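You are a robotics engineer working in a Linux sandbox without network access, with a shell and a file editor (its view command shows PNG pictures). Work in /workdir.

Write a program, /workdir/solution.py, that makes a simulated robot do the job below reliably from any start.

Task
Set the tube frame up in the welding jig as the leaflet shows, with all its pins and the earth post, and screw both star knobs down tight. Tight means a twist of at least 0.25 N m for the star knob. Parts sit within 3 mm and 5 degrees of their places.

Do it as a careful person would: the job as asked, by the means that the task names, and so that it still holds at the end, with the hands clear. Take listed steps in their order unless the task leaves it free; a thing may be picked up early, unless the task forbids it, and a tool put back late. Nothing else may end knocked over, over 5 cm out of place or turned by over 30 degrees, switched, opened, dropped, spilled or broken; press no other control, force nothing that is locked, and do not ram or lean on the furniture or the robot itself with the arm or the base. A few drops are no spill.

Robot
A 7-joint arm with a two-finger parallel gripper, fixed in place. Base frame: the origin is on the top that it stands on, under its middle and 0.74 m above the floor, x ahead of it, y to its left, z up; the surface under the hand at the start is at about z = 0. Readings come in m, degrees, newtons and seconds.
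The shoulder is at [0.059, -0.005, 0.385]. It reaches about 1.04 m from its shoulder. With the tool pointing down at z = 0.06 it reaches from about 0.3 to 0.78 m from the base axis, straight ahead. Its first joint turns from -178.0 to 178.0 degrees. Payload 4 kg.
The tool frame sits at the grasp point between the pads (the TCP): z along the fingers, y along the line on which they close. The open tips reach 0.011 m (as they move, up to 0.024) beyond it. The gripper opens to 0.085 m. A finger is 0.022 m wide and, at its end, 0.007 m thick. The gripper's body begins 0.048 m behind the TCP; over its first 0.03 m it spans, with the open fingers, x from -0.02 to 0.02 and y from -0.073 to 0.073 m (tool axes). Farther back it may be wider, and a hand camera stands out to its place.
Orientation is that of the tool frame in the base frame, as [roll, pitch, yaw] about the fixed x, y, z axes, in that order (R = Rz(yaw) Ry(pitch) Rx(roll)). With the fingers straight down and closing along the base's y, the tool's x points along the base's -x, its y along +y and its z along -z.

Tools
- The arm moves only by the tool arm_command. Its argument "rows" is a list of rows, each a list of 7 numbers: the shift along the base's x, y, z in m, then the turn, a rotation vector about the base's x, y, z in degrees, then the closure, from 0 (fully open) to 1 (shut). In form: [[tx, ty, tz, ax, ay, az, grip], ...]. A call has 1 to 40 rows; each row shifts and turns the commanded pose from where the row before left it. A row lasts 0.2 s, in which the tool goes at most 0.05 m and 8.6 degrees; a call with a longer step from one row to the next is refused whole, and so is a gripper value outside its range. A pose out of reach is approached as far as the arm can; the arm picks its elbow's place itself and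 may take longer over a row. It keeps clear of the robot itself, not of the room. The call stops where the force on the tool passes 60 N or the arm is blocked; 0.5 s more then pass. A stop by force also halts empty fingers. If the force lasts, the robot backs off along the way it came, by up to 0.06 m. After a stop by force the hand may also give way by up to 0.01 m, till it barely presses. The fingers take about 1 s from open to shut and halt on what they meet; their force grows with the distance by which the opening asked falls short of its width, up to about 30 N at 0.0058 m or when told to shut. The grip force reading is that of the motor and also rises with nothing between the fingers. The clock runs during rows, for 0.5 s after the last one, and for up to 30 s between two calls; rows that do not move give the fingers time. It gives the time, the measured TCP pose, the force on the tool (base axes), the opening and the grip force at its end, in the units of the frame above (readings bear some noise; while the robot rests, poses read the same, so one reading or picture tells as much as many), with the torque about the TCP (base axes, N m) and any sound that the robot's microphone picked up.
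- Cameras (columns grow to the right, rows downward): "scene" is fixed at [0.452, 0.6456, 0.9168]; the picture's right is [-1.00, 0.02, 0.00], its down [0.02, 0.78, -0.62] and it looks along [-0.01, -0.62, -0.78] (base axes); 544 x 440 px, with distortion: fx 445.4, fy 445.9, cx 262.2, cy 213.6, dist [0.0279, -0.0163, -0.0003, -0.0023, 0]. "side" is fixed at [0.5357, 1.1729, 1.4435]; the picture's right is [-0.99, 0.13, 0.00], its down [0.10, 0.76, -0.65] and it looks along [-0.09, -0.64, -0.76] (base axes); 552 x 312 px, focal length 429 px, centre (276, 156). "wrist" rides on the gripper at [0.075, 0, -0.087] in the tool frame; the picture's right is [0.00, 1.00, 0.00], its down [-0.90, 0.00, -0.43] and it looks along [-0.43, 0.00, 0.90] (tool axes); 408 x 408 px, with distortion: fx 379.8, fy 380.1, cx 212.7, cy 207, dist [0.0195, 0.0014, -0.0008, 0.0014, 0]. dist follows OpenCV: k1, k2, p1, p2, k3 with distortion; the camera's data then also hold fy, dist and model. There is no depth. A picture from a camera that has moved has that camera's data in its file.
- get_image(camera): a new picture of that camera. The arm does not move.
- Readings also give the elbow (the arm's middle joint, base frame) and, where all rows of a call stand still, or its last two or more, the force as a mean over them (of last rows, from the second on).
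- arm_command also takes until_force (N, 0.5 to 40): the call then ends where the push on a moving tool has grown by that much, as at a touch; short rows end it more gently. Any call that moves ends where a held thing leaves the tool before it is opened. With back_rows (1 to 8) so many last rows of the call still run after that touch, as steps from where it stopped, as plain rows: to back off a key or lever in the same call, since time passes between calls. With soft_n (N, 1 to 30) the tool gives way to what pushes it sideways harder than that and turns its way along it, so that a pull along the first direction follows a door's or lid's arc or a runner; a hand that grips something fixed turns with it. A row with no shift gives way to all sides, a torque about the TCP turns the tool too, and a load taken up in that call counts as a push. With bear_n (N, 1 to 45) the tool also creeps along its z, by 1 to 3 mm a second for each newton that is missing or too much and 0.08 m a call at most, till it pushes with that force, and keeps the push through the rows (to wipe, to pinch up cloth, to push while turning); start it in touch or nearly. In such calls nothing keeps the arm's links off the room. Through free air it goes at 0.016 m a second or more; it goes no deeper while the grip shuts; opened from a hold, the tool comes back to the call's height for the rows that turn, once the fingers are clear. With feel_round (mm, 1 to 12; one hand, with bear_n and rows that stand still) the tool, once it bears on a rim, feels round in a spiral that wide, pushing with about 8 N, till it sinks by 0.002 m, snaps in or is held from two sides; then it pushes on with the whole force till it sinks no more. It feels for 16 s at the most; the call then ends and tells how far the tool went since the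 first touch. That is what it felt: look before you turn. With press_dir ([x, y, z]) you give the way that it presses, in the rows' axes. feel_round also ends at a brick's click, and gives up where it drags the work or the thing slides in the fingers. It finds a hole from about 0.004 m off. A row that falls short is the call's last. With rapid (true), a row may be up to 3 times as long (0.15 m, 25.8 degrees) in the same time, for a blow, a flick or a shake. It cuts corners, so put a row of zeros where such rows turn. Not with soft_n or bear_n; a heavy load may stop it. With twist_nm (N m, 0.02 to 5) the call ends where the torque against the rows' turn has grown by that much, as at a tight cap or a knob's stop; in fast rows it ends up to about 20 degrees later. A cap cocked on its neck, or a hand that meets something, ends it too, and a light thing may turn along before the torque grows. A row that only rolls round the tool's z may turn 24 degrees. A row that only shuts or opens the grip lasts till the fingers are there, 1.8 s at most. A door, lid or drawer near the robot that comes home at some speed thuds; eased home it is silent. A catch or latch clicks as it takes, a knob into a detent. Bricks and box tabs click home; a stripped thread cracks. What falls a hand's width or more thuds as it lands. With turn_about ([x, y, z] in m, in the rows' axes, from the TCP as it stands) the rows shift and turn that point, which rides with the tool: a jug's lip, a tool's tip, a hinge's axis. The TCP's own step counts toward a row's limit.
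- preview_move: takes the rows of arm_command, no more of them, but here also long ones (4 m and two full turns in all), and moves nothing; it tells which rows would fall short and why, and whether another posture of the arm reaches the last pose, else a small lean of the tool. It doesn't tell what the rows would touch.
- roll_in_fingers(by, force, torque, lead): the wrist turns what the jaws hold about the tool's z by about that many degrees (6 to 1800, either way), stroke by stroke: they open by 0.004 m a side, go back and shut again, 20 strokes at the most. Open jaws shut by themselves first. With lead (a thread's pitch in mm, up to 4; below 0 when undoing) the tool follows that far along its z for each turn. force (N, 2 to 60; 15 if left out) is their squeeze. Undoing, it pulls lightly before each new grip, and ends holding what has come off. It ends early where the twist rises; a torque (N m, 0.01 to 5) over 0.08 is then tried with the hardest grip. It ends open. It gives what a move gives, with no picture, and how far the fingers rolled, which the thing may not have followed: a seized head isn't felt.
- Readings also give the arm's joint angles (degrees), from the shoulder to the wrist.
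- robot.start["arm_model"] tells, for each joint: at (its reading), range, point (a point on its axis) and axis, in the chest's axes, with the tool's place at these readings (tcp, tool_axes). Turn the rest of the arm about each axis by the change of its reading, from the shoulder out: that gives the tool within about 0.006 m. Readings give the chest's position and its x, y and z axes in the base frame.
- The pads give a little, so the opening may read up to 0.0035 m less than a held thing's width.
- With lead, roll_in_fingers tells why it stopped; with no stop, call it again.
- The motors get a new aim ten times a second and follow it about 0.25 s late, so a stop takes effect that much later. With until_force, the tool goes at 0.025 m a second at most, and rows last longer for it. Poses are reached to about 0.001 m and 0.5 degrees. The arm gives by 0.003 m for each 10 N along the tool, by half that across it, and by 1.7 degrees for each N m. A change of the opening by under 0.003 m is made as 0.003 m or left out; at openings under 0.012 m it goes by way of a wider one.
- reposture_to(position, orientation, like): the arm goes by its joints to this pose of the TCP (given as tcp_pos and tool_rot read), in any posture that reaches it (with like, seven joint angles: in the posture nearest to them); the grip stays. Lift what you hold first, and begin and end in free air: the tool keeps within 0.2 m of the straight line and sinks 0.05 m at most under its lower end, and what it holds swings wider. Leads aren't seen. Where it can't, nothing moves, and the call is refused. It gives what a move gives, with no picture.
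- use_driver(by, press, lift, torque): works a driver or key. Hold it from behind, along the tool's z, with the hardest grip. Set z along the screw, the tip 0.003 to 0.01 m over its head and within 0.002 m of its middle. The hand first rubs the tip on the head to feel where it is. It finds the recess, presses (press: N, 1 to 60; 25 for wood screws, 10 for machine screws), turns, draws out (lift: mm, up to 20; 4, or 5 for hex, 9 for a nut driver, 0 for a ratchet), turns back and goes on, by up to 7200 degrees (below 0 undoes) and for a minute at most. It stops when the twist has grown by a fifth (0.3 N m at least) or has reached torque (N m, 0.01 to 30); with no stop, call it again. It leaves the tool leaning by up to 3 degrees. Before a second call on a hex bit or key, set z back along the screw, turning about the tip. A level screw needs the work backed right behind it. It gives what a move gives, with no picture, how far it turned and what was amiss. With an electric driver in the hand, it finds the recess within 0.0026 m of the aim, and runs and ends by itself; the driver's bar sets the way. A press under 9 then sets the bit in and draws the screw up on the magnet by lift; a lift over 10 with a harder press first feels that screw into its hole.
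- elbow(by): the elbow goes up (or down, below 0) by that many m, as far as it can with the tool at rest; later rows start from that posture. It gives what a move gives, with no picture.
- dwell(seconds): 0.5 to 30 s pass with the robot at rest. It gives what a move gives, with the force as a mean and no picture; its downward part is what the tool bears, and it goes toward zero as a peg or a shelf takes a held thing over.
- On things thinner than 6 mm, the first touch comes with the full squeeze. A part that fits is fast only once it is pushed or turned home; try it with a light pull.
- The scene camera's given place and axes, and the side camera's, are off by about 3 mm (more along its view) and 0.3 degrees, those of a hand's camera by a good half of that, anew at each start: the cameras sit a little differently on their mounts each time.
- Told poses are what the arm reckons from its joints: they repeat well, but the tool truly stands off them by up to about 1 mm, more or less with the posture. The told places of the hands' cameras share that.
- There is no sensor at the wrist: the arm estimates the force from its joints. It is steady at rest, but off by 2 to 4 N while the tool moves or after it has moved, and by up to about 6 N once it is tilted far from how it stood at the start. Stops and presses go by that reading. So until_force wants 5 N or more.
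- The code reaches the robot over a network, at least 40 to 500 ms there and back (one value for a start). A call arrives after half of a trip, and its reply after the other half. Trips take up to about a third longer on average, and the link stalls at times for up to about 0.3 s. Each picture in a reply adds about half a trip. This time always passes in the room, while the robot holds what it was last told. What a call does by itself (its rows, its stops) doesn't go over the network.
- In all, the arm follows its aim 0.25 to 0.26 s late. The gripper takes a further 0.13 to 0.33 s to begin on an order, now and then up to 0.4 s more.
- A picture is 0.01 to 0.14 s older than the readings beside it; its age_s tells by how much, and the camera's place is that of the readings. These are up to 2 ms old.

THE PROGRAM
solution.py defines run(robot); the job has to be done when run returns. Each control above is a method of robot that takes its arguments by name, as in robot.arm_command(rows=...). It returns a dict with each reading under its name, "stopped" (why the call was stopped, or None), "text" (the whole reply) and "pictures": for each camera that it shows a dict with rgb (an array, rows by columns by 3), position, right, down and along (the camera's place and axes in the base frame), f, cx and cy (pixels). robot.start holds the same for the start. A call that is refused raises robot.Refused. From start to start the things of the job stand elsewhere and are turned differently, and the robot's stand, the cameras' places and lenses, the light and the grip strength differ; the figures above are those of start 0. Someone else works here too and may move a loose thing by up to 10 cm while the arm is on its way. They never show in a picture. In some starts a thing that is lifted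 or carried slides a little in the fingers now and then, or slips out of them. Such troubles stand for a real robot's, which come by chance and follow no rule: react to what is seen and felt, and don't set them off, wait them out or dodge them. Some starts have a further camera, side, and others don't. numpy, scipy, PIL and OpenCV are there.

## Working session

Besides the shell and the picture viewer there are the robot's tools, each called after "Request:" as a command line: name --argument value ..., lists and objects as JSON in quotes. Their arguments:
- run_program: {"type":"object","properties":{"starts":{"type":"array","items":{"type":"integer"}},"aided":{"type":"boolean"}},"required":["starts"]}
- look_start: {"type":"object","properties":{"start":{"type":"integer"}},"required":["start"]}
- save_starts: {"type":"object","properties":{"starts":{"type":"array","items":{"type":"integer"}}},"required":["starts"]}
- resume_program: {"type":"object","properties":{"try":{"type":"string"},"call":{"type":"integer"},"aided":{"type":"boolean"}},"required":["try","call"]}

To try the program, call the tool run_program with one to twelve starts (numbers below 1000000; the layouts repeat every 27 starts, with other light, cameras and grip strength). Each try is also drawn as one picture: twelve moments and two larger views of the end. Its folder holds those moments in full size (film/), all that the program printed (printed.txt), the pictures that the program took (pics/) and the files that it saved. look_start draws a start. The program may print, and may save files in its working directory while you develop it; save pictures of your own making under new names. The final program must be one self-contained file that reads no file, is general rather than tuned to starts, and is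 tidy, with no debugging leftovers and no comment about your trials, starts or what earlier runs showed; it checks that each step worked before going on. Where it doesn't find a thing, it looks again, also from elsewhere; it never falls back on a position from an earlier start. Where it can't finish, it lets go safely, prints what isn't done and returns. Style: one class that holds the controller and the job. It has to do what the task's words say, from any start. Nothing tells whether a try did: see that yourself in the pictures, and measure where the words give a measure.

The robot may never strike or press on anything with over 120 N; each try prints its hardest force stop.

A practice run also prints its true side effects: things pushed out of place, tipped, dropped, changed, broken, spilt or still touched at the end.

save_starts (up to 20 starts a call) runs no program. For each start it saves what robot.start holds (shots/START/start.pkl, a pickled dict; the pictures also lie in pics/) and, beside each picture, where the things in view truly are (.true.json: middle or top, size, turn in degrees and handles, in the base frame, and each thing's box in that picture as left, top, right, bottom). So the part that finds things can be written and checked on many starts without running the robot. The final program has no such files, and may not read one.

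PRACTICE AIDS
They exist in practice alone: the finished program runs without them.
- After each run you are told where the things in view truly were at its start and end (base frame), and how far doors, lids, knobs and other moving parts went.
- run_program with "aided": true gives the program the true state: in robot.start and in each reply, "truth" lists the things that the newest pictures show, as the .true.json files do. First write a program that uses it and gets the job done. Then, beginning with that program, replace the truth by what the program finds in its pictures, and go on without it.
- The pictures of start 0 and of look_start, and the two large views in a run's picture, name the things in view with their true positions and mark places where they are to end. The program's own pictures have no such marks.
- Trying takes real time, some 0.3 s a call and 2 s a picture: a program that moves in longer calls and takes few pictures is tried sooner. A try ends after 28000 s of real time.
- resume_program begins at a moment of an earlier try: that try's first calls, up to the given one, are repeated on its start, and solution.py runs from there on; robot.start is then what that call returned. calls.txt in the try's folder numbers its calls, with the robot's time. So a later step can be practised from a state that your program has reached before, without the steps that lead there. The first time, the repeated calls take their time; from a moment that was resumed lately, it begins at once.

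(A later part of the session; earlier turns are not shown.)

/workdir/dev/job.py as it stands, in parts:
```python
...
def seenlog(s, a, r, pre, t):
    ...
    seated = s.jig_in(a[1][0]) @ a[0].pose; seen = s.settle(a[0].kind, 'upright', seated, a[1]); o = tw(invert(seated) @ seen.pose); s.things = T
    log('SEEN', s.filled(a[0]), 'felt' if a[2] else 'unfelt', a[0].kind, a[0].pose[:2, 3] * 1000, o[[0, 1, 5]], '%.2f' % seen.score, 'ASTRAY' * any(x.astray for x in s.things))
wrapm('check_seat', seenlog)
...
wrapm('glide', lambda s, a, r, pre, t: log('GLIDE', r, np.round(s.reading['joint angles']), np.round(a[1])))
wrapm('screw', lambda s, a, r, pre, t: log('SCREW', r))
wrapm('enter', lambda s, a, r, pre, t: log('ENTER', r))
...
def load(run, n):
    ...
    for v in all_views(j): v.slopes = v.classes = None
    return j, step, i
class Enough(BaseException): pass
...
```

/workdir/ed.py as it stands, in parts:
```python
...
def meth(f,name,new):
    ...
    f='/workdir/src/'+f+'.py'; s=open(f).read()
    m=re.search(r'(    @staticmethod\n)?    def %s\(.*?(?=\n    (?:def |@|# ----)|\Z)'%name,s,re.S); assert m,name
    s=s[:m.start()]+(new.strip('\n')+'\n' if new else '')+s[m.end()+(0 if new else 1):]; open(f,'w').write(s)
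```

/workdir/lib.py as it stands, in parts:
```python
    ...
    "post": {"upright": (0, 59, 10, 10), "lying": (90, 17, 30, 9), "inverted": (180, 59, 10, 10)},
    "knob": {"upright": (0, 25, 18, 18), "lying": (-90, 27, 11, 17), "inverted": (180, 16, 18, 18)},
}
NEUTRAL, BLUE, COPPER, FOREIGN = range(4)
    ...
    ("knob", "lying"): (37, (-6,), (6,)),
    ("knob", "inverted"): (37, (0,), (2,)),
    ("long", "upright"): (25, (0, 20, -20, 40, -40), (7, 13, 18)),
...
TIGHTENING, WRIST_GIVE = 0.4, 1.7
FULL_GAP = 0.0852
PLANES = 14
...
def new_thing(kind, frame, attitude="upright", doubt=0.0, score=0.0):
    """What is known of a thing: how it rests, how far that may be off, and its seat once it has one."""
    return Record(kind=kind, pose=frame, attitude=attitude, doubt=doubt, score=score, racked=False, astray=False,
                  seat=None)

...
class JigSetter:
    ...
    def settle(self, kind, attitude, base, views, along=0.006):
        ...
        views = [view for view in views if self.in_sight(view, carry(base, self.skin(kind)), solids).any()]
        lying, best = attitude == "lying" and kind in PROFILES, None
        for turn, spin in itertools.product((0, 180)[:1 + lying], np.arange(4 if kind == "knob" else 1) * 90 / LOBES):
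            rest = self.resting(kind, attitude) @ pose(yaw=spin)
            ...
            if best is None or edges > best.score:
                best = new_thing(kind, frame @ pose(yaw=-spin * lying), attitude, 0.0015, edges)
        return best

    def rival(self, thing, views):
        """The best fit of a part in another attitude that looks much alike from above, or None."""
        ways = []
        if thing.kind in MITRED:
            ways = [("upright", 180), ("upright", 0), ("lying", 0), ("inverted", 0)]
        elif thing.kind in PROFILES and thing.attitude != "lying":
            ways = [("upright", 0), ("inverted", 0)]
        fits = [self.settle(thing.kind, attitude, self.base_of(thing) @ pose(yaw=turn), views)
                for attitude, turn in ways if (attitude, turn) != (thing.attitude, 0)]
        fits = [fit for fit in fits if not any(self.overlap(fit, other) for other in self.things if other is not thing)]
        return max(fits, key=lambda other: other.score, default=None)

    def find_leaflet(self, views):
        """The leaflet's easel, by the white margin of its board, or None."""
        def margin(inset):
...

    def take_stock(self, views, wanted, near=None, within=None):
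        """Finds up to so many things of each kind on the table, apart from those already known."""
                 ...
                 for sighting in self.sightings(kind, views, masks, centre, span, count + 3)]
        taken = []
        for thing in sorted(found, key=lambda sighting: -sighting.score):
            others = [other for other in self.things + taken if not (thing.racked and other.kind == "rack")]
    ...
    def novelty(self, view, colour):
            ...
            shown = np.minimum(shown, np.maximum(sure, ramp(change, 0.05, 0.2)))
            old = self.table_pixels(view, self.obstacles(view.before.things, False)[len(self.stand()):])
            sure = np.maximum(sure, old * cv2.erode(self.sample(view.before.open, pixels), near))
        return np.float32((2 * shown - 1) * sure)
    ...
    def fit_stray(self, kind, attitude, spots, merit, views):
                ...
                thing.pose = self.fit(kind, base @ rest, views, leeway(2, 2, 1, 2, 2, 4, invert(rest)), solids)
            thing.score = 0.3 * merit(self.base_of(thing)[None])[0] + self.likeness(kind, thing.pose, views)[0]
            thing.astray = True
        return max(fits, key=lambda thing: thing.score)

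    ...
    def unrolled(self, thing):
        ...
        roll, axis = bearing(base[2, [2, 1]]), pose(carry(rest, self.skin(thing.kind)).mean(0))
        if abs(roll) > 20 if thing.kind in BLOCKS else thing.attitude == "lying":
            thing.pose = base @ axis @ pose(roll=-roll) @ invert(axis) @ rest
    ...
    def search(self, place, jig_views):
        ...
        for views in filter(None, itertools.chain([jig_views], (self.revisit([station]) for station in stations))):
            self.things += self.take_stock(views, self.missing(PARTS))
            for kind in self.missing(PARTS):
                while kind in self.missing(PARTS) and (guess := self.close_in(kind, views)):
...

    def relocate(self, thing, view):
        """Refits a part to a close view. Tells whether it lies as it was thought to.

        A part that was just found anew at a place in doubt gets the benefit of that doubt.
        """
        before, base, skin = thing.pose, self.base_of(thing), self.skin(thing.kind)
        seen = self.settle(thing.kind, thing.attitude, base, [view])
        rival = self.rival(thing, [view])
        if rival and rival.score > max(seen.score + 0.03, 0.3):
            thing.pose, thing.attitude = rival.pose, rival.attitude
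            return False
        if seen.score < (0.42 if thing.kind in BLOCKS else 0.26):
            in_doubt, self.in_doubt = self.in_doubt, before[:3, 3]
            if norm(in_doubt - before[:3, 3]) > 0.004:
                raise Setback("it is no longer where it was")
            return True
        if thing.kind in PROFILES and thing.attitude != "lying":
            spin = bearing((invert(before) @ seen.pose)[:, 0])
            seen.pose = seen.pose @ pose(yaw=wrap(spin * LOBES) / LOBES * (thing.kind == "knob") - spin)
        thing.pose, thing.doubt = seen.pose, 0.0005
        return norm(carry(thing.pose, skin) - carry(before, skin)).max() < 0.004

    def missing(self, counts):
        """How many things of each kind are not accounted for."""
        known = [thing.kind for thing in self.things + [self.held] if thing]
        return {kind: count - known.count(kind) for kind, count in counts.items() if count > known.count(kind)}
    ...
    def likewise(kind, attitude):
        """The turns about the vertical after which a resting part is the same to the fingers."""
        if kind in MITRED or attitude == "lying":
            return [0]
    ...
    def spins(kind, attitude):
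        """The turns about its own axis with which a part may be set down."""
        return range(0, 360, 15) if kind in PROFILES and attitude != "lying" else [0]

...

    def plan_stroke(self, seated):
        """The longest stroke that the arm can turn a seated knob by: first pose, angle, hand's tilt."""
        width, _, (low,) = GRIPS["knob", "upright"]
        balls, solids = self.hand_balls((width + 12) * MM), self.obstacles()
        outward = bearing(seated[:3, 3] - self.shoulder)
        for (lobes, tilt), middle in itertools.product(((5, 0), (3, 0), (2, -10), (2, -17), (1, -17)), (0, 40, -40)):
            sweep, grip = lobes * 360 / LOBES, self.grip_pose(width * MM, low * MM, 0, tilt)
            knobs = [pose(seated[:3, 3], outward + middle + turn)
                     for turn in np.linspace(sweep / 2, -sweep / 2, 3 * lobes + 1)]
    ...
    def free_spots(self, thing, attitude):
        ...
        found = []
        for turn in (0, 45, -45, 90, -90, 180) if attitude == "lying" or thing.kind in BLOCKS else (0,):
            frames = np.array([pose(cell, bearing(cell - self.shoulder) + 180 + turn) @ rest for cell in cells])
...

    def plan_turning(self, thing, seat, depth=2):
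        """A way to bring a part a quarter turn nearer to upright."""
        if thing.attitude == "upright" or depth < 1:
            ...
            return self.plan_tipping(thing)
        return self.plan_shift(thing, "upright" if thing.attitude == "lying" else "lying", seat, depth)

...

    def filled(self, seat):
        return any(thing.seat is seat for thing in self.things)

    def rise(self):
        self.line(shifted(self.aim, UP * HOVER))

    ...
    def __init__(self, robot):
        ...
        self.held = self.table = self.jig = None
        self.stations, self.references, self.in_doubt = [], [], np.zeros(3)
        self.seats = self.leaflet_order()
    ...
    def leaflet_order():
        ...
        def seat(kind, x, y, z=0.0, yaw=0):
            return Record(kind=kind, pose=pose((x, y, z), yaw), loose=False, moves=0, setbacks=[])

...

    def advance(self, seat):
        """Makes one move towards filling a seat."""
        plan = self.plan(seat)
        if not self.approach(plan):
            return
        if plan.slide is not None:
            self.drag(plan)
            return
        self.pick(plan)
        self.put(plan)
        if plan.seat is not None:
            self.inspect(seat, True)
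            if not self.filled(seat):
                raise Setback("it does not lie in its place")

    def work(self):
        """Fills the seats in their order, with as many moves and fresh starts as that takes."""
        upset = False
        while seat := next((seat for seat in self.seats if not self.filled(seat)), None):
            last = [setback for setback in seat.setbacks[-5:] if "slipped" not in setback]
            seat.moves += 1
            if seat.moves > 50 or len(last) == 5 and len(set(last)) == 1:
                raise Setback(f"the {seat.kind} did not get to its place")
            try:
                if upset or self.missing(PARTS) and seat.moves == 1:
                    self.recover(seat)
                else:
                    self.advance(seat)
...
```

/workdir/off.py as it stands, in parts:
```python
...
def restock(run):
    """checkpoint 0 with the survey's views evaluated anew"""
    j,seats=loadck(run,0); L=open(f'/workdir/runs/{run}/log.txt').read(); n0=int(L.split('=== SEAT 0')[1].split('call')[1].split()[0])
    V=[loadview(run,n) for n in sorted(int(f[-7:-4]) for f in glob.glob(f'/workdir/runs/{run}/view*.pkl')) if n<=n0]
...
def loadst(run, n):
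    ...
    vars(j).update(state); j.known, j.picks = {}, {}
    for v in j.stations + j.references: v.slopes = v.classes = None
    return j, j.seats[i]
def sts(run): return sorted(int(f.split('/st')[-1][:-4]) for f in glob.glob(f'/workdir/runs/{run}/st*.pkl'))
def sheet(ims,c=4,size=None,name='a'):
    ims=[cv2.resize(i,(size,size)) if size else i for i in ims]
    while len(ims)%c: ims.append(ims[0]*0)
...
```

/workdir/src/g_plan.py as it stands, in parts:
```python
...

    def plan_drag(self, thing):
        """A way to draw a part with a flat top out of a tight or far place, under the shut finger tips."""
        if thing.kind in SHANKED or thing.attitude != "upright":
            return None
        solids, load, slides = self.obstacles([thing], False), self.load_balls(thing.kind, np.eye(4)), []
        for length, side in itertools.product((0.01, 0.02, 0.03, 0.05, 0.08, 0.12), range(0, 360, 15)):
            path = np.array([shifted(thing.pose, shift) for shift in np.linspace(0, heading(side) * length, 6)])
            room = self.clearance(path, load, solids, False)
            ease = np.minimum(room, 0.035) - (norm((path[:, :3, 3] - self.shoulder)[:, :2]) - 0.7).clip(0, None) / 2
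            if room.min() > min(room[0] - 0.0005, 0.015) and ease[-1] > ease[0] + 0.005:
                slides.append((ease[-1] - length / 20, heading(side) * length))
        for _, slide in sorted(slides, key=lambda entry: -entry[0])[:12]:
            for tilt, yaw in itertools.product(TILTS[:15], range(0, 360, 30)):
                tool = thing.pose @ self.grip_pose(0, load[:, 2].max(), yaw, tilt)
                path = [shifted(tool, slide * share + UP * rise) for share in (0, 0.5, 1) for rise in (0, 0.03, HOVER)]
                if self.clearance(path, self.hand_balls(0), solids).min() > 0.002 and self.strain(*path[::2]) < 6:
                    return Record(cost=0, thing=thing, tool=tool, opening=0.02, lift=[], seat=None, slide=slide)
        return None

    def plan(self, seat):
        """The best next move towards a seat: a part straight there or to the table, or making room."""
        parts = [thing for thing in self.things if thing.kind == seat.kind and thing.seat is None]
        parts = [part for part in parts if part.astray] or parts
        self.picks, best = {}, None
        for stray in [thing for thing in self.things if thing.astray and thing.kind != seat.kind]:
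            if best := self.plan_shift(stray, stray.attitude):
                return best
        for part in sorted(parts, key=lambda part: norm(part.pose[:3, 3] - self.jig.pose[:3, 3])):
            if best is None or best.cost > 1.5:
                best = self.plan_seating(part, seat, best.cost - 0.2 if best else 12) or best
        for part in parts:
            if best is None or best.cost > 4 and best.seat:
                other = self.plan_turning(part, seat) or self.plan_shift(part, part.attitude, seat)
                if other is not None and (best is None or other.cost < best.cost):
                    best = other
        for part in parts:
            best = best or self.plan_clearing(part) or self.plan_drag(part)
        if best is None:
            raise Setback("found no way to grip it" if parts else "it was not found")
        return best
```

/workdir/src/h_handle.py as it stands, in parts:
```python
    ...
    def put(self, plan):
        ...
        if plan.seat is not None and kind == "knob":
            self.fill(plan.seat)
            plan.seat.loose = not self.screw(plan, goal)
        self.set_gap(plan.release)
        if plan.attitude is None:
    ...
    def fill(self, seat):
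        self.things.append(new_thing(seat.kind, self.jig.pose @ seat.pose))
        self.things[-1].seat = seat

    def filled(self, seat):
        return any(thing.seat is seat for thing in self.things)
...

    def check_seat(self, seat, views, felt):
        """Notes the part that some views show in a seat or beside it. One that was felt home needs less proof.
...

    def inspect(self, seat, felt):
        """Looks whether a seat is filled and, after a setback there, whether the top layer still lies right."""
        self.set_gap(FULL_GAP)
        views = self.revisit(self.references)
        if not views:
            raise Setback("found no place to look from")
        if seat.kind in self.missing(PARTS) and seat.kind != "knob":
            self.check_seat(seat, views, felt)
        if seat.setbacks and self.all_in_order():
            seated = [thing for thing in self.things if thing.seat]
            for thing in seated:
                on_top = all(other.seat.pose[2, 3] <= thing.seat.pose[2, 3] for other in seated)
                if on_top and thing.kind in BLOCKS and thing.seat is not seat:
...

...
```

View /workdir/v/a.png

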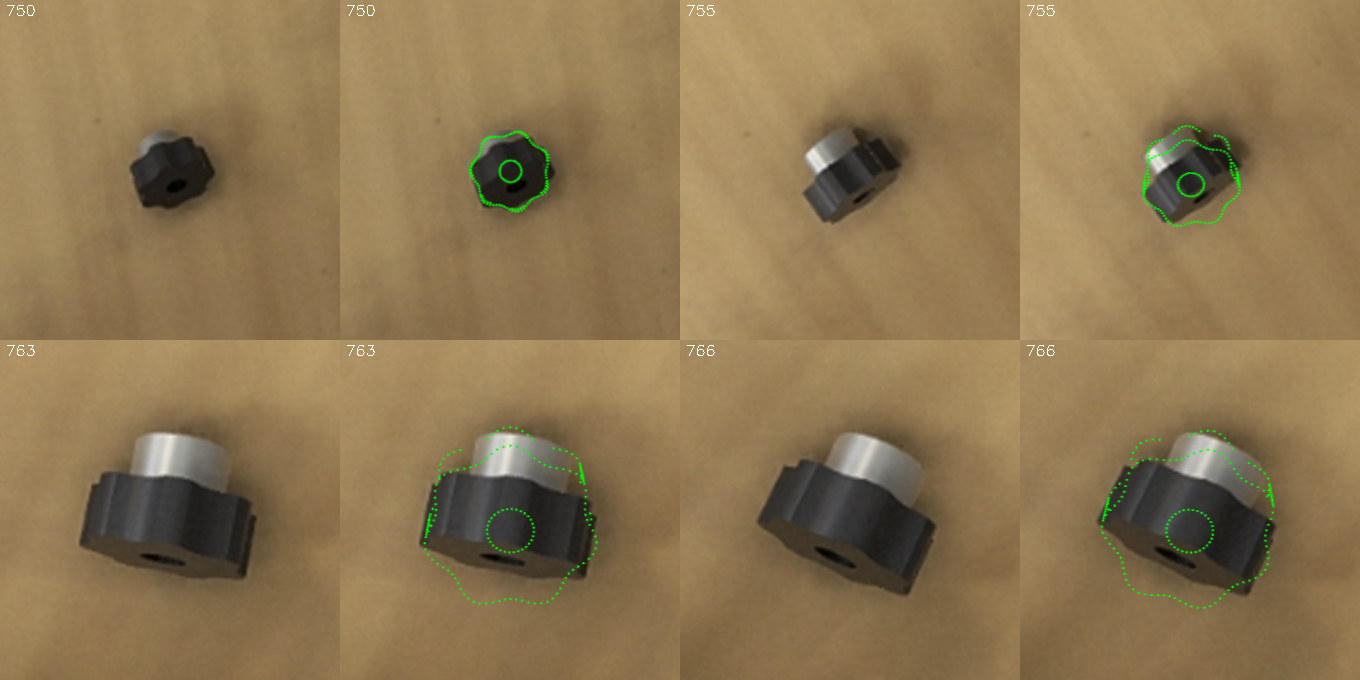

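```bash
cd /workdir && cp -r src src_0430 && python3 - <<'E'
from ed import *
# --- leaning knob
sub('a_head','''    "knob": {"upright": (0, 25, 18, 18), "lying": (-90, 27, 11, 17), "inverted": (180, 16, 18, 18)},
}''','''    "knob": {"upright": (0, 25, 18, 18), "lying": (-90, 27, 11, 17), "inverted": (180, 16, 18, 18),
             "leaning": (-58, 25, 16, 18)},
}
TOPPLED = ("lying", "leaning")''')
sub('a_head','''    ("knob", "inverted")''','''    ("knob", "leaning"): (37, (-5,), (6,)),
    ("knob", "inverted")''')
sub('a_head','''racked=False, astray=False,
                  seat=None)''','''racked=False, astray=False,
                  seat=None, looks=0)''')
meth('f_find','resting','''
    @staticmethod
    def resting(kind, attitude):
        """A thing's pose in a level frame on the surface under its middle."""
        angle, top = ATTITUDES[kind][attitude][:2]
        if kind in BLOCKS:
            return pose((0, 0, top * MM / 2), roll=angle) @ pose((0, 0, -BLOCKS[kind][2] / 2))
        radii, heights = PROFILES[kind].T
        turned = pose(pitch=angle) @ pose((0, 0, -heights[-1] / 2))
        lowest = carry(turned, np.outer(heights, UP))[:, 2] - np.minimum(radii, STAR_STAND) * abs(turned[2, 0])
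        return shifted(turned, -UP * lowest.min())
''')
sub('f_find','''lying, best = attitude == "lying" and kind in PROFILES, None''','''toppled, best = attitude in TOPPLED and kind in PROFILES, None''')
sub('f_find','[:1 + lying]','[:1 + toppled]'); sub('f_find','-spin * lying','-spin * toppled')
meth('f_find','rival','''
    def rival(self, thing, views):
        """The best fit of a part that rests otherwise at much the same place, or None."""
        ways = []
        if thing.kind in MITRED:
            ways = [("upright", 180), ("upright", 0), ("lying", 0), ("inverted", 0)]
        elif thing.kind in PROFILES:
            ways = [(attitude, turn) for attitude in ATTITUDES[thing.kind]
                    for turn in range(0, 180 if attitude in TOPPLED else 1, 20)]
        fits = [self.settle(thing.kind, attitude, self.base_of(thing) @ pose(yaw=turn), views)
                for attitude, turn in ways if (attitude, turn) != (thing.attitude, 0)]
        fits = [fit for fit in fits if not any(self.overlap(fit, other) for other in self.things if other is not thing)]
        return max(fits, key=lambda other: other.score, default=None)
''')
sub('f_find','''else thing.attitude == "lying":''','''else thing.attitude in TOPPLED:''')
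sub('g_plan','''if kind in MITRED or attitude == "lying":''','''if kind in MITRED or attitude in TOPPLED:''')
sub('g_plan','''if kind in PROFILES and attitude != "lying" else [0]''','''if kind in PROFILES and attitude not in TOPPLED else [0]''')
sub('g_plan','''if attitude == "lying" or thing.kind in BLOCKS else (0,)''','''if attitude in TOPPLED or thing.kind in BLOCKS else (0,)''')
sub('g_plan','''"upright" if thing.attitude == "lying" else "lying"''','''"upright" if thing.attitude in TOPPLED else "lying"''')
sub('f_find','''if thing.kind in PROFILES and thing.attitude != "lying":
            spin''','''if thing.kind in PROFILES and thing.attitude not in TOPPLED:
            spin''')
E
./build.sh; cat t43.py; python3 - <<'E'
from off import *
j,seat=loadst('027_start32',760)
t=[t for t in j.things if t.kind=='knob' and abs(t.pose[0,3]-.091)<.003][0]
import time
for n in (763,766,769):
    v=loadview('027_start32',n); t0=time.time(); r=j.rival(t,[v]); print(j.settle('knob','upright',j.base_of(t),[v]).score, r.attitude, r.score, r.pose[:3,3], bearing(r.pose[:,2]), time.time()-t0)
print([ (s.attitude,round(s.score,2)) for s in j.sightings('knob',[loadview('027_start32',n) for n in (750,755)],[j.table_pixels(loadview('027_start32',n),j.furniture()) for n in (750,755)],pose(t.pose[:3,3]),np.array([.05,.05]),1)])
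sheet([draw(j,v,[('knob',r.pose)],3,(t.pose[:3,3],80))],1)
E
```

```text
from off import *
import sys
# rival margins of seated blocks in station views
for r in sorted(glob.glob('runs/025_*'))[int(sys.argv[1])::2]:
    for ck in (10,12,14):
        try: j,seats=loadck(r[5:],ck)
        except Exception: continue
        V=j.references; jig=j.jig_in(V[0]); allt=j.things; out=[]
        for t in [t for t in allt if t.seat and t.kind in MITRED]:
            j.things=[o for o in allt if o is not t]; seated=jig@t.seat.pose
            s=j.settle(t.kind,'upright',seated,V,0.024 if ck==10 else 0.006); o=tw(invert(seated)@s.pose); rv=j.rival(s,V)
            out.append('%s %.2f %+.2f (%.1f %.1f)'%(t.kind[0],s.score,(rv.score-s.score) if rv else -1,o[0],o[1]))
        print(r[9:],ck,' | '.join(out)); j.things=allt
0.2946259588263295 leaning 0.44134713447253865 [0.0878 0.3392 0.0089] -73.32665575491637 3.3408470153808594
0.32231161666769814 leaning 0.4360056506800312 [0.0875 0.3397 0.0089] -72.62039534929218 3.2151780128479004
0.3047533249153504 leaning 0.45374630333940885 [0.0879 0.3396 0.0089] -73.62752972617197 3.2595999240875244
[('upright', np.float64(1.23)), ('inverted', np.float64(1.21)), ('leaning', np.float64(1.09)), ('lying', np.float64(0.99))]
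```

```bash
cd /workdir && cat > t47.py <<'E'
from off import *
import sys,re
# rival margins in approach views of round parts (027)
out={}
for r in sorted(glob.glob('runs/027_*'))[int(sys.argv[1])::2]:
    run=r[5:]; L=open(r+'/log.txt').read(); k=0
    for blk in L.split('=== ')[1:]:
        m=re.search(r"^ADVANCE.*call (\d+)\nPLAN \S+ \('(pin|knob|post)', '(\w+)', array\(\[([^\]]*)\]\)",blk)
        if not m or 'HOLD' not in blk and 'DROP' not in blk: continue
        if m[2]=='pin' and m[3]=='upright' and (k:=k+1)%3: continue
        n=int(re.search(r'#(\d+) image',blk)[1]); j,seat=loadst(run,int(m[1])); p=np.array(eval(m[4]))*MM
        t=min([t for t in j.things if t.kind==m[2]],key=lambda t:norm(t.pose[:3,3]-p)); v=loadview(run,n)
        s=j.settle(t.kind,t.attitude,j.base_of(t),[v]); rv=j.rival(t,[v])
        out.setdefault((t.kind,t.attitude),[]).append('%s@%d %.2f %+.2f%s'%(run[9:],n,s.score,rv.score-s.score,rv.attitude[:2]) if rv and rv.score-s.score>-0.06 else '.')
for k,v in out.items(): print(k,' '.join(v))
E
export OMP_NUM_THREADS=1; (python3 t47.py 0 > /tmp/a 2>&1 & python3 t47.py 1 > /tmp/b 2>&1; wait); cat /tmp/a /tmp/b
```

```text
('pin', 'upright') . . . . . . . . . . . . . . . . .
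('pin', 'lying') . . . . . . . 43@249 0.37 -0.01up . .
('knob', 'upright') . . . . . . . . . .
('post', 'upright') . . . .
('post', 'lying') . . . .
('pin', 'inverted') .
('knob', 'inverted') .
('knob', 'lying') .
('pin', 'upright') . . . . . . . . . . . . . . .
('pin', 'lying') . . . . . . . . .
('knob', 'upright') . . . . . . . . . . . . . . . . . .
('knob', 'lying') . . .
('post', 'upright') . . . . . .
('post', 'lying') .
('knob', 'inverted') . .
('pin', 'inverted') .
```

View /workdir/v/a.png

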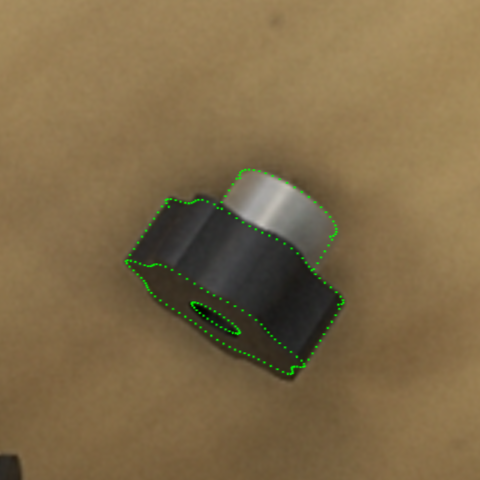

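```bash
cd /workdir && python3 - <<'E'
from ed import *
# --- letdowns
sub('f_find','''    def take_stock(''','''    def middle(self, thing):
        return carry(thing.pose, self.skin(thing.kind).mean(0))

    def alike(self, thing, others, within):
        """How many of some other things are of a thing's kind and rest as it does, near its place."""
        return sum((other.kind, other.attitude) == (thing.kind, thing.attitude)
                   and norm(self.middle(other) - self.middle(thing)) < within for other in others)

    def distrust(self, thing):
        """What a sighting's score loses for each time that such a part could not be picked up there."""
        return 0.1 * self.alike(thing, self.letdowns, 0.01)

    def take_stock(''')
sub('f_find','''        taken = []
        for thing in sorted(found''','''        for thing in found:
            thing.score -= self.distrust(thing)
        taken = []
        for thing in sorted(found''')
sub('f_find','''self.likeness(kind, thing.pose, views)[0]
            thing.astray''','''self.likeness(kind, thing.pose, views)[0]
            thing.score -= self.distrust(thing)
            thing.astray''')
sub('f_find','''            old = self.table_pixels(view, self.obstacles(view.before.things, False)[len(self.stand()):])
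''','''            moved = [solid for things, others in itertools.permutations((self.things, view.before.things))
                     for thing in things if thing.kind in PARTS and not self.alike(thing, others, 0.004)
                     for solid in self.solids(thing.kind, thing.pose)]
            old = self.table_pixels(view, moved)
''')
sub('f_find','''            self.things += self.take_stock(views, self.missing(PARTS))
            for kind in self.missing(PARTS):''','''            for sighting in self.take_stock(views, self.missing(PARTS)):
                if sighting.kind in self.missing(PARTS):
                    self.look_again(sighting.pose[:3, 3])
            for kind in self.missing(PARTS):''')
meth('f_find','relocate','''
    def relocate(self, thing, view):
        """Refits a part to a close view. Tells whether it lies as it was thought to.

        A part that was just found anew at a place in doubt gets the benefit of that doubt.
        """
        before, base, skin = thing.pose, self.base_of(thing), self.skin(thing.kind)
        thing.looks += 1
        if thing.looks > 4:
            raise Setback("it looks different each time")
        seen = self.settle(thing.kind, thing.attitude, base, [view])
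        rival = self.rival(thing, [view])
        if rival and rival.score > max(seen.score + 0.03, 0.3):
            thing.pose, thing.attitude = rival.pose, rival.attitude
            return False
        if seen.score < (0.42 if thing.kind in BLOCKS else 0.26):
            if not thing.astray and not self.alike(thing, self.letdowns, 0.004):
                raise Setback("it is no longer where it was")
            return True
        if thing.kind in PROFILES and thing.attitude not in TOPPLED:
            spin = bearing((invert(before) @ seen.pose)[:, 0])
            seen.pose = seen.pose @ pose(yaw=wrap(spin * LOBES) / LOBES * (thing.kind == "knob") - spin)
        thing.pose, thing.doubt = seen.pose, 0.0005
        return norm(carry(thing.pose, skin) - carry(before, skin)).max() < 0.004
''')
sub('z_job','''self.stations, self.references, self.in_doubt = [], [], np.zeros(3)''','''self.stations, self.references, self.letdowns = [], [], []''')
sub('z_job','loose=False, moves=0','loose=False, turned=0, moves=0')

# --- plan
meth('g_plan','plan_drag','''
    def plan_drag(self, thing):
        """A way to draw a part out of a tight or far place, under the shut finger tips."""
        load, skin = self.load_balls(thing.kind, np.eye(4)), carry(thing.pose, self.skin(thing.kind))
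        top = pose(skin[skin[:, 2] > skin[:, 2].max() - 0.003].mean(0))
        solids, slides = self.obstacles([thing], False), []
        beside = [solid for solid in solids if solid[0, 2] < 0.99 or -solid[0, 3] > skin[:, 2].min() + 0.004]
        for length, side in itertools.product((0.01, 0.02, 0.03, 0.05, 0.08, 0.12), range(0, 360, 15)):
            path = np.array([shifted(thing.pose, shift) for shift in np.linspace(0, heading(side) * length, 6)])
            room = self.clearance(path, load, beside, False)
            ease = np.minimum(room, 0.035) - (norm((path[:, :3, 3] - self.shoulder)[:, :2]) - 0.7).clip(0, None) / 2
            if room.min() > min(room[0] - 0.0005, 0.015) and ease[-1] > ease[0] + 0.005:
                slides.append((ease[-1] - length / 20, heading(side) * length))
        for _, slide in sorted(slides, key=lambda entry: -entry[0])[:12]:
            for tilt, yaw in itertools.product(TILTS[:15], range(0, 360, 30)):
                tool = top @ self.grip_pose(0, 0, yaw + bearing(thing.pose[:, 0]), tilt)
                path = [shifted(tool, slide * share + UP * rise) for share in (0, 0.5, 1) for rise in (0, 0.03, HOVER)]
                if self.clearance(path, self.hand_balls(0), solids).min() > 0.002 and self.strain(*path[::2]) < 6:
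                    return Record(cost=0, thing=thing, tool=tool, opening=0.02, lift=[], seat=None, slide=slide)
        return None
''')
meth('g_plan','plan','''
    def plan(self, seat):
        """The best next move towards a seat: a stray part to the table, a part to the seat, or making room."""
        self.picks, best = {}, None
        kinds = [other.kind for other in self.seats]
        strays = sorted((thing for thing in self.things if thing.astray), key=lambda thing: -kinds.index(thing.kind))
        for stray in strays:
            onward = seat if stray.kind == seat.kind else None
            if best := self.plan_turning(stray, onward) or self.plan_shift(stray, stray.attitude):
                return best
        parts = strays or [thing for thing in self.things if thing.kind == seat.kind and thing.seat is None]
        for part in sorted(parts, key=lambda part: norm(part.pose[:3, 3] - self.jig.pose[:3, 3])):
            if not strays and (best is None or best.cost > 1.5):
                best = self.plan_seating(part, seat, best.cost - 0.2 if best else 12) or best
        for part in parts:
            if not strays and (best is None or best.cost > 4 and best.seat):
                other = self.plan_turning(part, seat) or self.plan_shift(part, part.attitude, seat)
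                if other is not None and (best is None or other.cost < best.cost):
                    best = other
        for part in parts:
            best = best or self.plan_clearing(part) or self.plan_drag(part)
        if best is None:
            raise Setback("found no way to grip it" if parts else "it was not found")
        return best
''')
E
grep -n "def plan_shift" -A24 src/g_plan.py | head -5
```

```text
189:    def plan_shift(self, thing, attitude, seat=None, depth=3):
190-        """A way to set a part down on the table; with a seat, so that it can be taken on from there."""
191-        if not any(self.plan_pick(thing, grip) for grip in self.grips(thing.kind, thing.attitude)):
192-            return None
193-        for spot in self.free_spots(thing, attitude):
```

```bash
cd /workdir && python3 - <<'E'
from ed import *
meth('g_plan','plan','''
    def plan_onward(self, parts, seat):
        """The best move that brings one of some parts to a seat, or to a better start for that; or None."""
        best = None
        for part in sorted(parts, key=lambda part: norm(part.pose[:3, 3] - self.jig.pose[:3, 3])):
            if best is None or best.cost > 1.5:
                best = self.plan_seating(part, seat, best.cost - 0.2 if best else 12) or best
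        for part in parts:
            if best is None or best.cost > 4 and best.seat:
                other = self.plan_turning(part, seat) or self.plan_shift(part, part.attitude, seat)
                if other is not None and (best is None or other.cost < best.cost):
                    best = other
        return best

    def plan(self, seat):
        """The next move: stray parts go back to the table first, the latest of them in the leaflet ahead."""
        self.picks, best = {}, None
        kinds = [other.kind for other in self.seats]
        parts = sorted((thing for thing in self.things if thing.astray), key=lambda thing: -kinds.index(thing.kind))
        for part in parts:
            best = best or self.plan_turning(part) or self.plan_shift(part, part.attitude)
        if not parts:
            parts = [thing for thing in self.things if thing.kind == seat.kind and thing.seat is None]
            best = self.plan_onward(parts, seat)
        for part in parts:
            best = best or self.plan_clearing(part) or self.plan_drag(part)
        if best is None:
            raise Setback("found no way to grip it" if parts else "it was not found")
        return best
''')
sub('g_plan','def plan_turning(self, thing, seat, depth=2)','def plan_turning(self, thing, seat=None, depth=2)')
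sub('g_plan','"""A way to bring a part a quarter turn nearer to upright."""','"""A way to bring a part up to a quarter turn nearer to upright."""')

# --- knobs
sub('h_handle','''            self.fill(plan.seat)
            plan.seat.loose = not self.screw(plan, goal)
''','''            self.fill(plan.seat)
            self.screw(plan.seat, goal @ invert(plan.in_hand), goal[:3, 3], plan.sweep)
''')
sub('h_handle','''        self.things[-1].seat = seat
''','''        self.things[-1].seat = seat
        seat.loose, seat.turned = seat.kind == "knob", 0
''')
meth('h_handle','screw','''
    def screw(self, seat, start, axis, sweep):
        """Screws a knob down in strokes from a tool pose, till it is down on its bar and tight.

        The twist is read from how far the wrist lags behind its aim.
        """
        def resists():
            self.swing(axis, 5, step=1)
            return turn_between(self.aim, self.tool)[2] > TIGHTENING * WRIST_GIVE

        needed = 360 * THREAD / PITCH
        for _ in range(math.ceil(1.5 * needed / sweep)):
            stroke = (bearing(start[:, 0]) - bearing(self.aim[:, 0]) + 30) % 360 - 30
            seat.turned += max(stroke, 20)
            self.set_gap(2 * STAR_RADIUS + 0.009)
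            self.swing(axis, -stroke)
            self.line(shifted(start, UP * max(0, THREAD - PITCH * seat.turned / 360)))
            self.set_gap(0)
            self.swing(axis, sweep - 5, lead=PITCH, twist_nm=0.5)
            if resists() and resists():
                seat.loose = seat.turned + sweep < 0.8 * needed
                break
        if seat.loose:
            raise Setback("it does not screw down")

    def tighten(self, seat):
        """Comes down on a knob that already sits on its stud and screws it down."""
        first, sweep, tilt = self.plan_stroke(self.jig.pose @ seat.pose)
        start = first @ self.knob_grip(tilt)
        self.set_gap(2 * STAR_RADIUS + 0.009)
        self.travel(shifted(start, UP * HOVER))
        change = self.jig_in(self.snap()) @ invert(self.jig.pose)
        self.screw(seat, change @ start, carry(change, first[:3, 3]), sweep)
        self.set_gap(2 * STAR_RADIUS + 0.009)
        self.rise()
''')
sub('g_plan','''    def plan_stroke(''','''    def knob_grip(self, tilt):
        width, _, (low,) = GRIPS["knob", "upright"]
        return self.grip_pose(width * MM, low * MM, 0, tilt)

    def plan_stroke(''')
sub('g_plan','''        width, _, (low,) = GRIPS["knob", "upright"]
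        balls, solids = self.hand_balls((width + 12) * MM), self.obstacles()''','''        balls, solids = self.hand_balls(KNOB_GAP + 0.002), self.obstacles()''')
sub('g_plan','self.grip_pose(width * MM, low * MM, 0, tilt)\n            knobs','self.knob_grip(tilt)\n            knobs')
sub('h_handle','2 * STAR_RADIUS + 0.009','KNOB_GAP',0)
sub('a_head','FULL_GAP = 0.0852','FULL_GAP, KNOB_GAP = 0.0852, 0.047')

# --- seat checks
meth('h_handle','check_seat','''
    def cocked(self, kind, seated, views):
        """The best fit of a long part that is held up over its seat, at one end or at both."""
        half = BLOCKS[kind][0] / 2
        bases = [seated @ pose((0, 0, (left + right) / 2), pitch=math.degrees((left - right) / 2 / half))
                 for left, right in itertools.product((0, 0.009, 0.017, 0.025), repeat=2) if left or right]
        return max((self.settle(kind, "upright", base, views) for base in bases), key=lambda thing: thing.score)

    def check_seat(self, seat, views, felt):
        """Notes the part that some views show in a seat or beside it. One that was felt home needs less proof.

        A shut mitre hardly shows, but it keeps its two tubes from lying far off lengthwise.
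        """
        seated, block = self.jig_in(views[0]) @ seat.pose, seat.kind in BLOCKS
        jointed = seat.kind in MITRED and any(other.kind == "short" and (other is seat or self.filled(other)) for other in self.seats)
        seen = self.settle(seat.kind, "upright", seated, views, 0.024 if block and not jointed else 0.006)
        rivals = [not felt and self.rival(seen, views), block and self.cocked(seat.kind, seated, views)]
        colours = [self.classify(view)[COLOURS.get(seat.kind, NEUTRAL)] for view in views]
        colour = self.agreement(seen.pose[None], self.top_view(seat.kind, "upright")[0], views, colours)[0] / len(views)
        if seen.score < (0.33 if felt else 0.45) or colour < 0.3 or any(rival.score > seen.score + 0.03 for rival in rivals if rival):
            return
        along, across, *_, turn = np.abs(twist_of(invert(seated) @ seen.pose))
        slack = 0.0026 if block else 0.0015
        if along < (0.0045 if jointed else slack) and across < slack and (turn < math.radians(3) or not block):
            self.fill(seat)
        elif block and seen.score > 0.5:
            seen.astray = True
            self.things.append(seen)

    def recheck(self, seat, views):
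        """Checks the tubes, or the bars, that a mishap at a seat may have knocked and that look different now.

        With a tube out of place, the tubes that were laid in after its kind have to come out again too.
        """
        kinds = TUBES if seat.kind in TUBES else ("bar",)
        for thing in [thing for thing in self.things if thing.seat and thing.seat is not seat and thing.kind in kinds]:
            self.forget(thing)
            then = self.settle(thing.kind, "upright", thing.pose, self.references)
            clamped = any(other.seat and other.kind == "knob" and norm(other.pose[:3, 3] - thing.pose[:3, 3]) < 0.03
                          for other in self.things)
            if clamped or self.likeness(thing.kind, then.pose, views, self.furniture())[0] > then.score - 0.06:
                self.things.append(thing)
            else:
                self.check_seat(thing.seat, views, False)
            if not self.filled(thing.seat):
                for other in self.things:
                    if other.seat and other.kind in kinds[kinds.index(thing.kind) + 1:]:
                        other.seat, other.astray = None, True
''')
meth('h_handle','inspect','''
    def inspect(self, seat, felt):
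        """Looks whether a seat is filled and, after a setback there, whether the parts round it still lie right."""
        self.set_gap(FULL_GAP)
        views = self.revisit(self.references)
        if not views:
            raise Setback("found no place to look from")
        if seat.kind in self.missing(PARTS) and seat.kind != "knob":
            self.check_seat(seat, views, felt)
        if seat.setbacks and self.all_in_order():
            self.recheck(seat, views)
        if self.all_in_order() and len(views) == len(self.references):
            self.references = views
            for view in views:
                view.before, view.things = None, list(self.things)
        return views
''')
meth('h_handle','recover','''
    def recover(self, seat):
        """Frees the hand after a setback and looks what has become of the things, ever more widely."""
        place = self.tool[:3, 3]
        self.free_hand()
        self.forget(*[thing for thing in self.things if thing.astray])
        self.look_again(place)
        views = self.inspect(seat, False)
        if self.missing(PARTS):
            self.search(place, views)
        for thing, stud in itertools.product(self.things, self.seats):
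            on_stud = carry(invert(self.jig.pose @ stud.pose), self.middle(thing) - UP * 0.02)
            if thing.astray and (thing.kind, thing.attitude, stud.kind) == ("knob", "upright", "knob") and norm(on_stud * (3, 3, 1)) < 0.012:
                self.forget(thing)
                self.fill(stud)
''')
meth('z_job','advance','''
    def advance(self, seat):
        """Makes one move towards filling a seat."""
        if seat.loose:
            return self.tighten(seat)
        plan = self.plan(seat)
        try:
            if not self.approach(plan):
                return
            if plan.slide is not None:
                return self.drag(plan)
            self.pick(plan)
        except Setback:
            if any(thing is plan.thing for thing in self.things):
                self.letdowns.append(plan.thing)
                self.forget(plan.thing)
            raise
        self.put(plan)
        if plan.seat is not None or plan.thing.astray:
            self.inspect(seat, plan.seat is not None)
        if plan.seat is not None and not self.filled(seat):
            raise Setback("it does not lie in its place")
''')
sub('z_job','if not self.filled(seat)), None):','if seat.loose or not self.filled(seat)), None):')
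E
./build.sh; grep -n "def drag" -A10 src/h_handle.py
```

```text
14:    def drag(self, plan):
15-        """Draws a part along the table under the shut finger tips, then looks where it has got to."""
16-        self.set_gap(0)
17-        self.line(plan.tool @ pose((0, 0, -0.03)))
18-        self.feel_to(shifted(plan.tool, UP * 0.004), shifted(plan.tool, -UP * 0.004))
19-        self.line(self.aim, shifted(self.aim, plan.slide), step=0.002, bear_n=12, press_dir=(-UP).tolist())
20-        self.rise()
21-        self.set_gap(FULL_GAP)
22-        self.look_again(plan.tool[:3, 3])
23-
24-    def pick(self, plan):
```

```bash
cd /workdir && python3 - <<'E'
from ed import *
meth('h_handle','filled','''
    def filled(self, seat):
        """The part in a seat, or None."""
        return next((thing for thing in self.things if thing.seat is seat), None)
''')
sub('h_handle','''        colours = [self.classify(view)[COLOURS.get(seat.kind, NEUTRAL)] for view in views]
        colour = self.agreement(seen.pose[None], self.top_view(seat.kind, "upright")[0], views, colours)[0] / len(views)
        if seen.score < (0.33 if felt else 0.45) or colour < 0.3 or any(rival.score > seen.score + 0.03 for rival in rivals if rival):
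''','''        news = [self.novelty(view, COLOURS.get(seat.kind, NEUTRAL)) for view in views]
        absent = self.agreement(seen.pose[None], self.top_view(seat.kind, "upright")[0], views, news)[0] < -0.5 * len(views)
        if seen.score < (0.33 if felt else 0.45) or absent or any(rival.score > seen.score + 0.03 for rival in rivals if rival):
''')
meth('h_handle','recheck','''
    def recheck(self, seat, views):
        """Checks the tubes, or the unclamped bars, that a mishap may have knocked and that look different now."""
        clamped = [other.pose[0, 3] for other in self.seats if other.kind == "knob" and self.filled(other)]
        for other in self.seats:
            exposed = other.kind in TUBES if seat.kind in TUBES else other.kind == "bar" and other.pose[0, 3] not in clamped
            if exposed and other is not seat and (thing := self.filled(other)):
                self.forget(thing)
                then = self.settle(thing.kind, "upright", thing.pose, self.references)
                if self.likeness(thing.kind, then.pose, views, self.furniture())[0] > then.score - 0.06:
                    self.things.append(thing)
                else:
                    self.check_seat(other, views, False)
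''')
sub('h_handle','''        if seat.kind in self.missing(PARTS) and seat.kind != "knob":
            self.check_seat(seat, views, felt)
        if seat.setbacks and self.all_in_order():
''','''        vacant = [other for other in self.seats if not self.filled(other)]
        for other in vacant:
            likely = other is seat or other.kind == seat.kind in MITRED
            if likely and other.kind in self.missing(PARTS) and other.kind != "knob":
                self.check_seat(other, views, felt and other is seat)
        if any(other.setbacks for other in [seat, *vacant]) and self.all_in_order():
''')
sub('h_handle','''        self.forget(*[thing for thing in self.things if thing.astray])
''','')
sub('h_handle','''        self.set_gap(FULL_GAP)
        self.look_again(plan.tool[:3, 3])''','''        self.set_gap(FULL_GAP)
        self.forget(plan.thing)
        self.look_again(plan.tool[:3, 3])''')
sub('z_job','upset = False\n        while','upset, sought = False, {}\n        while')
sub('z_job','''                if upset or self.missing(PARTS) and seat.moves == 1:
                    self.recover(seat)
''','''                if upset or self.missing(PARTS) not in ({}, sought):
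                    self.recover(seat)
                    sought = self.missing(PARTS)
''')
meth('f_find','forget','''
    def forget(self, thing):
        self.things = [other for other in self.things if other is not thing]
''')
sub('/workdir/off.py','''    for v in j.stations + j.references: v.slopes = v.classes = None
    return j, j.seats[i]''','''    for v in j.stations + j.references: v.slopes = v.classes = None
    vars(j).setdefault('letdowns',[])
    for t in j.things: vars(t).setdefault('looks',0)
    for t in j.seats: vars(t).setdefault('turned',0)
    return j, j.seats[i]''')
sub('/workdir/dev/job.py','''    return j, step, i''','''    vars(j).setdefault('letdowns',[])
    for t in j.things: vars(t).setdefault('looks',0)
    for t in j.seats: vars(t).setdefault('turned',0)
    return j, step, i''')
sub('/workdir/dev/job.py',"log('SEEN', s.filled(a[0]),","log('SEEN', bool(s.filled(a[0])),")
sub('/workdir/dev/job.py',"wrapm('screw', lambda s, a, r, pre, t: log('SCREW', r))","wrapm('screw', lambda s, a, r, pre, t: log('SCREW', a[0].turned))")
E
./build.sh; cat > t48.py <<'E'
from off import *
import sys,re
# first SEEN of each step in 027, replayed with the new checks
NAME = {'pin': 'stop pin', 'post': 'earth', 'knob': 'knob', 'long': 'long', 'short': 'short', 'cross': 'cross', 'bar': 'clamp bar'}
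for r in sorted(glob.glob('runs/%s*'%sys.argv[2]))[int(sys.argv[1])::2]:
    run=r[5:]; L=open(r+'/log.txt').read(); k=0
    for blk in L.split('=== ')[1:]:
        m=re.search(r"^(\w+) seat (\d+) (\w+).*call (\d+)",blk)
        s=re.search(r'\nSEEN (\w+) (\w+) (\w+) \[([^\]]*)\]',blk)
        if not s or s[3]!=m[3]: continue
        j,seat=loadst(run,int(m[4]))
        if norm(np.array(list(map(float,s[4].split())))-seat.pose[:2,3]*1000)>1: continue
        ns=[int(x) for x in re.findall(r'#(\d+) image',blk[:s.start()])][-2:]
        V=[loadview(run,n) for n in ns]
        for v,b in zip(V,j.references): v.before=b
        j.held=None; j.things=[t for t in j.things if not t.astray]
        seated=j.jig_in(V[0])@seat.pose; seen=j.settle(seat.kind,'upright',seated,V)
        news=[j.novelty(v,COLOURS.get(seat.kind,NEUTRAL)) for v in V]
        a=j.agreement(seen.pose[None], j.top_view(seat.kind, "upright")[0], V, news)[0]/2
        c=j.cocked(seat.kind,seated,V).score-seen.score if seat.kind in BLOCKS else 0
        mid=carry(j.jig.pose@seat.pose,(j.skin(seat.kind).min(0)+j.skin(seat.kind).max(0))/2)
        x=min([x for x in V[1].truth or [] if NAME[seat.kind] in x['name']],key=lambda x:norm(np.array(x['centre'])-mid),default=None)
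        off=(np.array(x['centre'])-mid)@j.jig.pose[:3,:3]*1000 if x else np.full(3,np.nan)
        print(run[9:],m[4],seat.kind,s[2],s[1],'%.2f %.2f %.2f'%(seen.score,a,c),*np.round(off).clip(-99,99),x and x.get('tilt'))
E
export OMP_NUM_THREADS=1; (python3 t48.py 0 027 > /tmp/a 2>&1 & python3 t48.py 1 027 > /tmp/b 2>&1; wait); cat /tmp/a /tmp/b > /tmp/c; wc -l /tmp/c; tail -3 /tmp/a; python3 - <<'E'
import numpy as np
R=[l.split() for l in open('/tmp/c')]
for k in ('pin','post','long','short','cross','bar'):
    ok=[r for r in R if r[2]==k and (np.abs(np.array(r[8:11],float)).max()<=3 or r[8]=='nan' and r[4]=='True')]
    a=np.array([r[5:8] for r in ok],float); print(k,len(ok),'right: score',np.percentile(a[:,0],(0,10,50)),'news',np.percentile(a[:,1],(0,10,50)),'cocked',np.percentile(a[:,2],(50,90,100)))
    print('   odd right:',[' '.join(r) for r in ok if float(r[6])<0.1 or float(r[7])>0 or r[4]=='False'][:8])
    print('   wrong:',[' '.join(r[:2]+r[3:]) for r in R if r[2]==k and r not in ok and (float(r[5])>0.43 or r[4]=='True')][:14])
E
```

```text
228 /tmp/c
43 503 long felt True 0.63 -0.04 -0.03 2.0 -1.0 0.0 0
43 534 short unfelt False 0.36 -0.99 0.05 -70.0 -8.0 -38.0 110
43 562 short unfelt False 0.33 -1.00 0.07 -70.0 -8.0 -38.0 110
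pin 86 right: score [0.53 0.6  0.65] news [0.49 1.   1.  ] cocked [0. 0. 0.]
   odd right: []
   wrong: ['28 85 unfelt False 0.51 -1.00 0.00 -94.0 -42.0 19.0 0', '28 263 unfelt False 0.54 -1.00 0.00 -1.0 -99.0 1.0 0', '28 280 unfelt False 0.55 -1.00 0.00 -1.0 -99.0 1.0 0', '28 380 unfelt False 0.55 -1.00 0.00 -1.0 -99.0 1.0 0', '28 414 unfelt False 0.53 -1.00 0.00 -1.0 -99.0 1.0 0', '28 436 unfelt False 0.56 -1.00 0.00 -1.0 -99.0 1.0 0', '28 458 unfelt False 0.55 -1.00 0.00 -1.0 -99.0 1.0 0', '28 480 unfelt False 0.55 -1.00 0.00 -1.0 -99.0 1.0 0', '30 60 unfelt False 0.62 -0.99 0.00 -48.0 29.0 19.0 0', '29 142 unfelt False 0.57 -0.99 0.00 -89.0 -99.0 -22.0 0', '39 34 unfelt False 0.55 -1.00 0.00 -99.0 99.0 -21.0 0', '39 159 unfelt False 0.50 -0.98 0.00 -99.0 99.0 -21.0 0', '39 318 unfelt False 0.51 -0.97 0.00 -99.0 99.0 -21.0 0', '39 498 unfelt False 0.49 -0.96 0.00 -99.0 99.0 -21.0 0']
post 6 right: score [0.5  0.53 0.58] news [0.89  0.89  0.965] cocked [0. 0. 0.]
   odd right: []
   wrong: []
long 30 right: score [0.56  0.619 0.67 ] news [-0.08  -0.042  0.81 ] cocked [-0.045 -0.009  0.   ]
   odd right: ['30 334 long felt True 0.68 -0.08 -0.05 1.0 1.0 1.0 0', '36 284 long unfelt False 0.69 0.81 -0.07 1.0 -3.0 0.0 0', '40 465 long felt True 0.69 -0.04 -0.03 -0.0 1.0 1.0 0', '40 525 long felt True 0.66 -0.04 -0.01 -2.0 -1.0 1.0 180', '40 709 long felt True 0.69 -0.06 -0.04 -2.0 1.0 1.0 0', '43 484 long felt True 0.64 -0.04 -0.00 -3.0 1.0 0.0 0', '43 503 long felt True 0.63 -0.04 -0.03 2.0 -1.0 0.0 0', '44 814 long unfelt True 0.62 -0.08 0.00 -2.0 -1.0 0.0 0']
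   wrong: ['40 280 unfelt False 0.61 0.78 -0.03 -1.0 -4.0 1.0 0', '40 484 unfelt False 0.54 0.13 -0.09 -8.0 9.0 1.0 180', '40 508 unfelt False 0.50 0.10 -0.03 -8.0 9.0 1.0 180']
short 16 right: score [0.53 0.56 0.67] news [0.45  0.485 0.535] cocked [-0.115 -0.04   0.06 ]
   odd right: ['31 607 short felt True 0.57 0.56 0.06 0.0 -1.0 0.0 0']
   wrong: ['40 439 felt True 0.56 0.65 0.12 2.0 -0.0 15.0 168', '44 757 unfelt True 0.54 0.48 0.12 0.0 0.0 13.0 168']
cross 15 right: score [0.52  0.704 0.75 ] news [0.84  0.948 0.97 ] cocked [-0.03   0.056  0.12 ]
   odd right: ['31 684 cross unfelt False 0.52 0.84 0.12 0.0 0.0 0.0 0', '31 699 cross felt True 0.70 0.97 0.06 -1.0 0.0 0.0 0', '44 838 cross unfelt True 0.72 1.00 0.05 -1.0 1.0 0.0 0']
   wrong: ['32 514 unfelt True 0.56 0.82 0.16 1.0 0.0 11.0 11', '32 537 unfelt False 0.45 0.71 0.10 3.0 -1.0 14.0 134', '32 596 unfelt False 0.44 0.73 0.08 3.0 -1.0 14.0 134', '42 513 unfelt True 0.62 0.72 0.12 -0.0 2.0 12.0 12']
bar 15 right: score [0.66  0.684 0.71 ] news [0.55 0.62 0.83] cocked [-0.1  -0.08 -0.07]
   odd right: []
   wrong: ['33 593 unfelt True 0.52 -1.00 -0.00 -48.0 35.0 6.0 90']
```

```bash
cd /workdir && cat > t49.py <<'E'
from off import *
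import sys,re
ims=[]
for a in sys.argv[1:]:
    run,st=a.split(':'); run='027_start'+run; L=open(f'runs/{run}/log.txt').read()
    blk=[b for b in L.split('=== ')[1:] if b.split('\n')[0].endswith('call '+st) and '\nSEEN' in b][0]
    j,seat=loadst(run,int(st)); ns=[int(x) for x in re.findall(r'#(\d+) image',blk[:blk.index('\nSEEN')])][-2:]
    V=[loadview(run,n) for n in ns]; j.held=None; j.things=[t for t in j.things if not t.astray]
    seated=j.jig_in(V[0])@seat.pose; seen=j.settle(seat.kind,'upright',seated,V); c=j.cocked(seat.kind,seated,V)
    print(a,tw(invert(seated)@seen.pose).round(1),tw(invert(seated)@c.pose).round(1),[[round(j.likeness(t.kind,t.pose,[v],j.furniture())[0],2) for v in V] for t in (seen,c)])
    for v in V:
        for t in (seen,c): ims.append(draw(j,v,[(t.kind,t.pose)],340/200,(seated[:3,3],100)))
sheet(ims,4,340)
E
python3 t49.py 31:607 31:684 31:699 44:838
```

```text
31:607 [-2.3 -0.4  0.  -0.  -0.  -0.6] [ 0.1 -2.1  4.5  0.   3.   0.7] [[np.float64(0.47), np.float64(0.63)], [np.float64(0.6), np.float64(0.63)]]
31:684 [-0.8 -4.3 -0.   0.   0.  -2.1] [ 0.8 -5.   8.4 -0.2  7.9 -3.6] [[np.float64(0.53), np.float64(0.48)], [np.float64(0.72), np.float64(0.52)]]
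31:699 [ 0.5  0.4  0.   0.  -0.  -0.2] [0.3 0.1 4.5 0.  4.2 0.1] [[np.float64(0.6), np.float64(0.74)], [np.float64(0.68), np.float64(0.77)]]
44:838 [ 0.9 -0.   0.   0.  -0.  -1. ] [-0.1  1.3  4.5 -0.1  4.2 -2.1] [[np.float64(0.65), np.float64(0.75)], [np.float64(0.78), np.float64(0.71)]]
```

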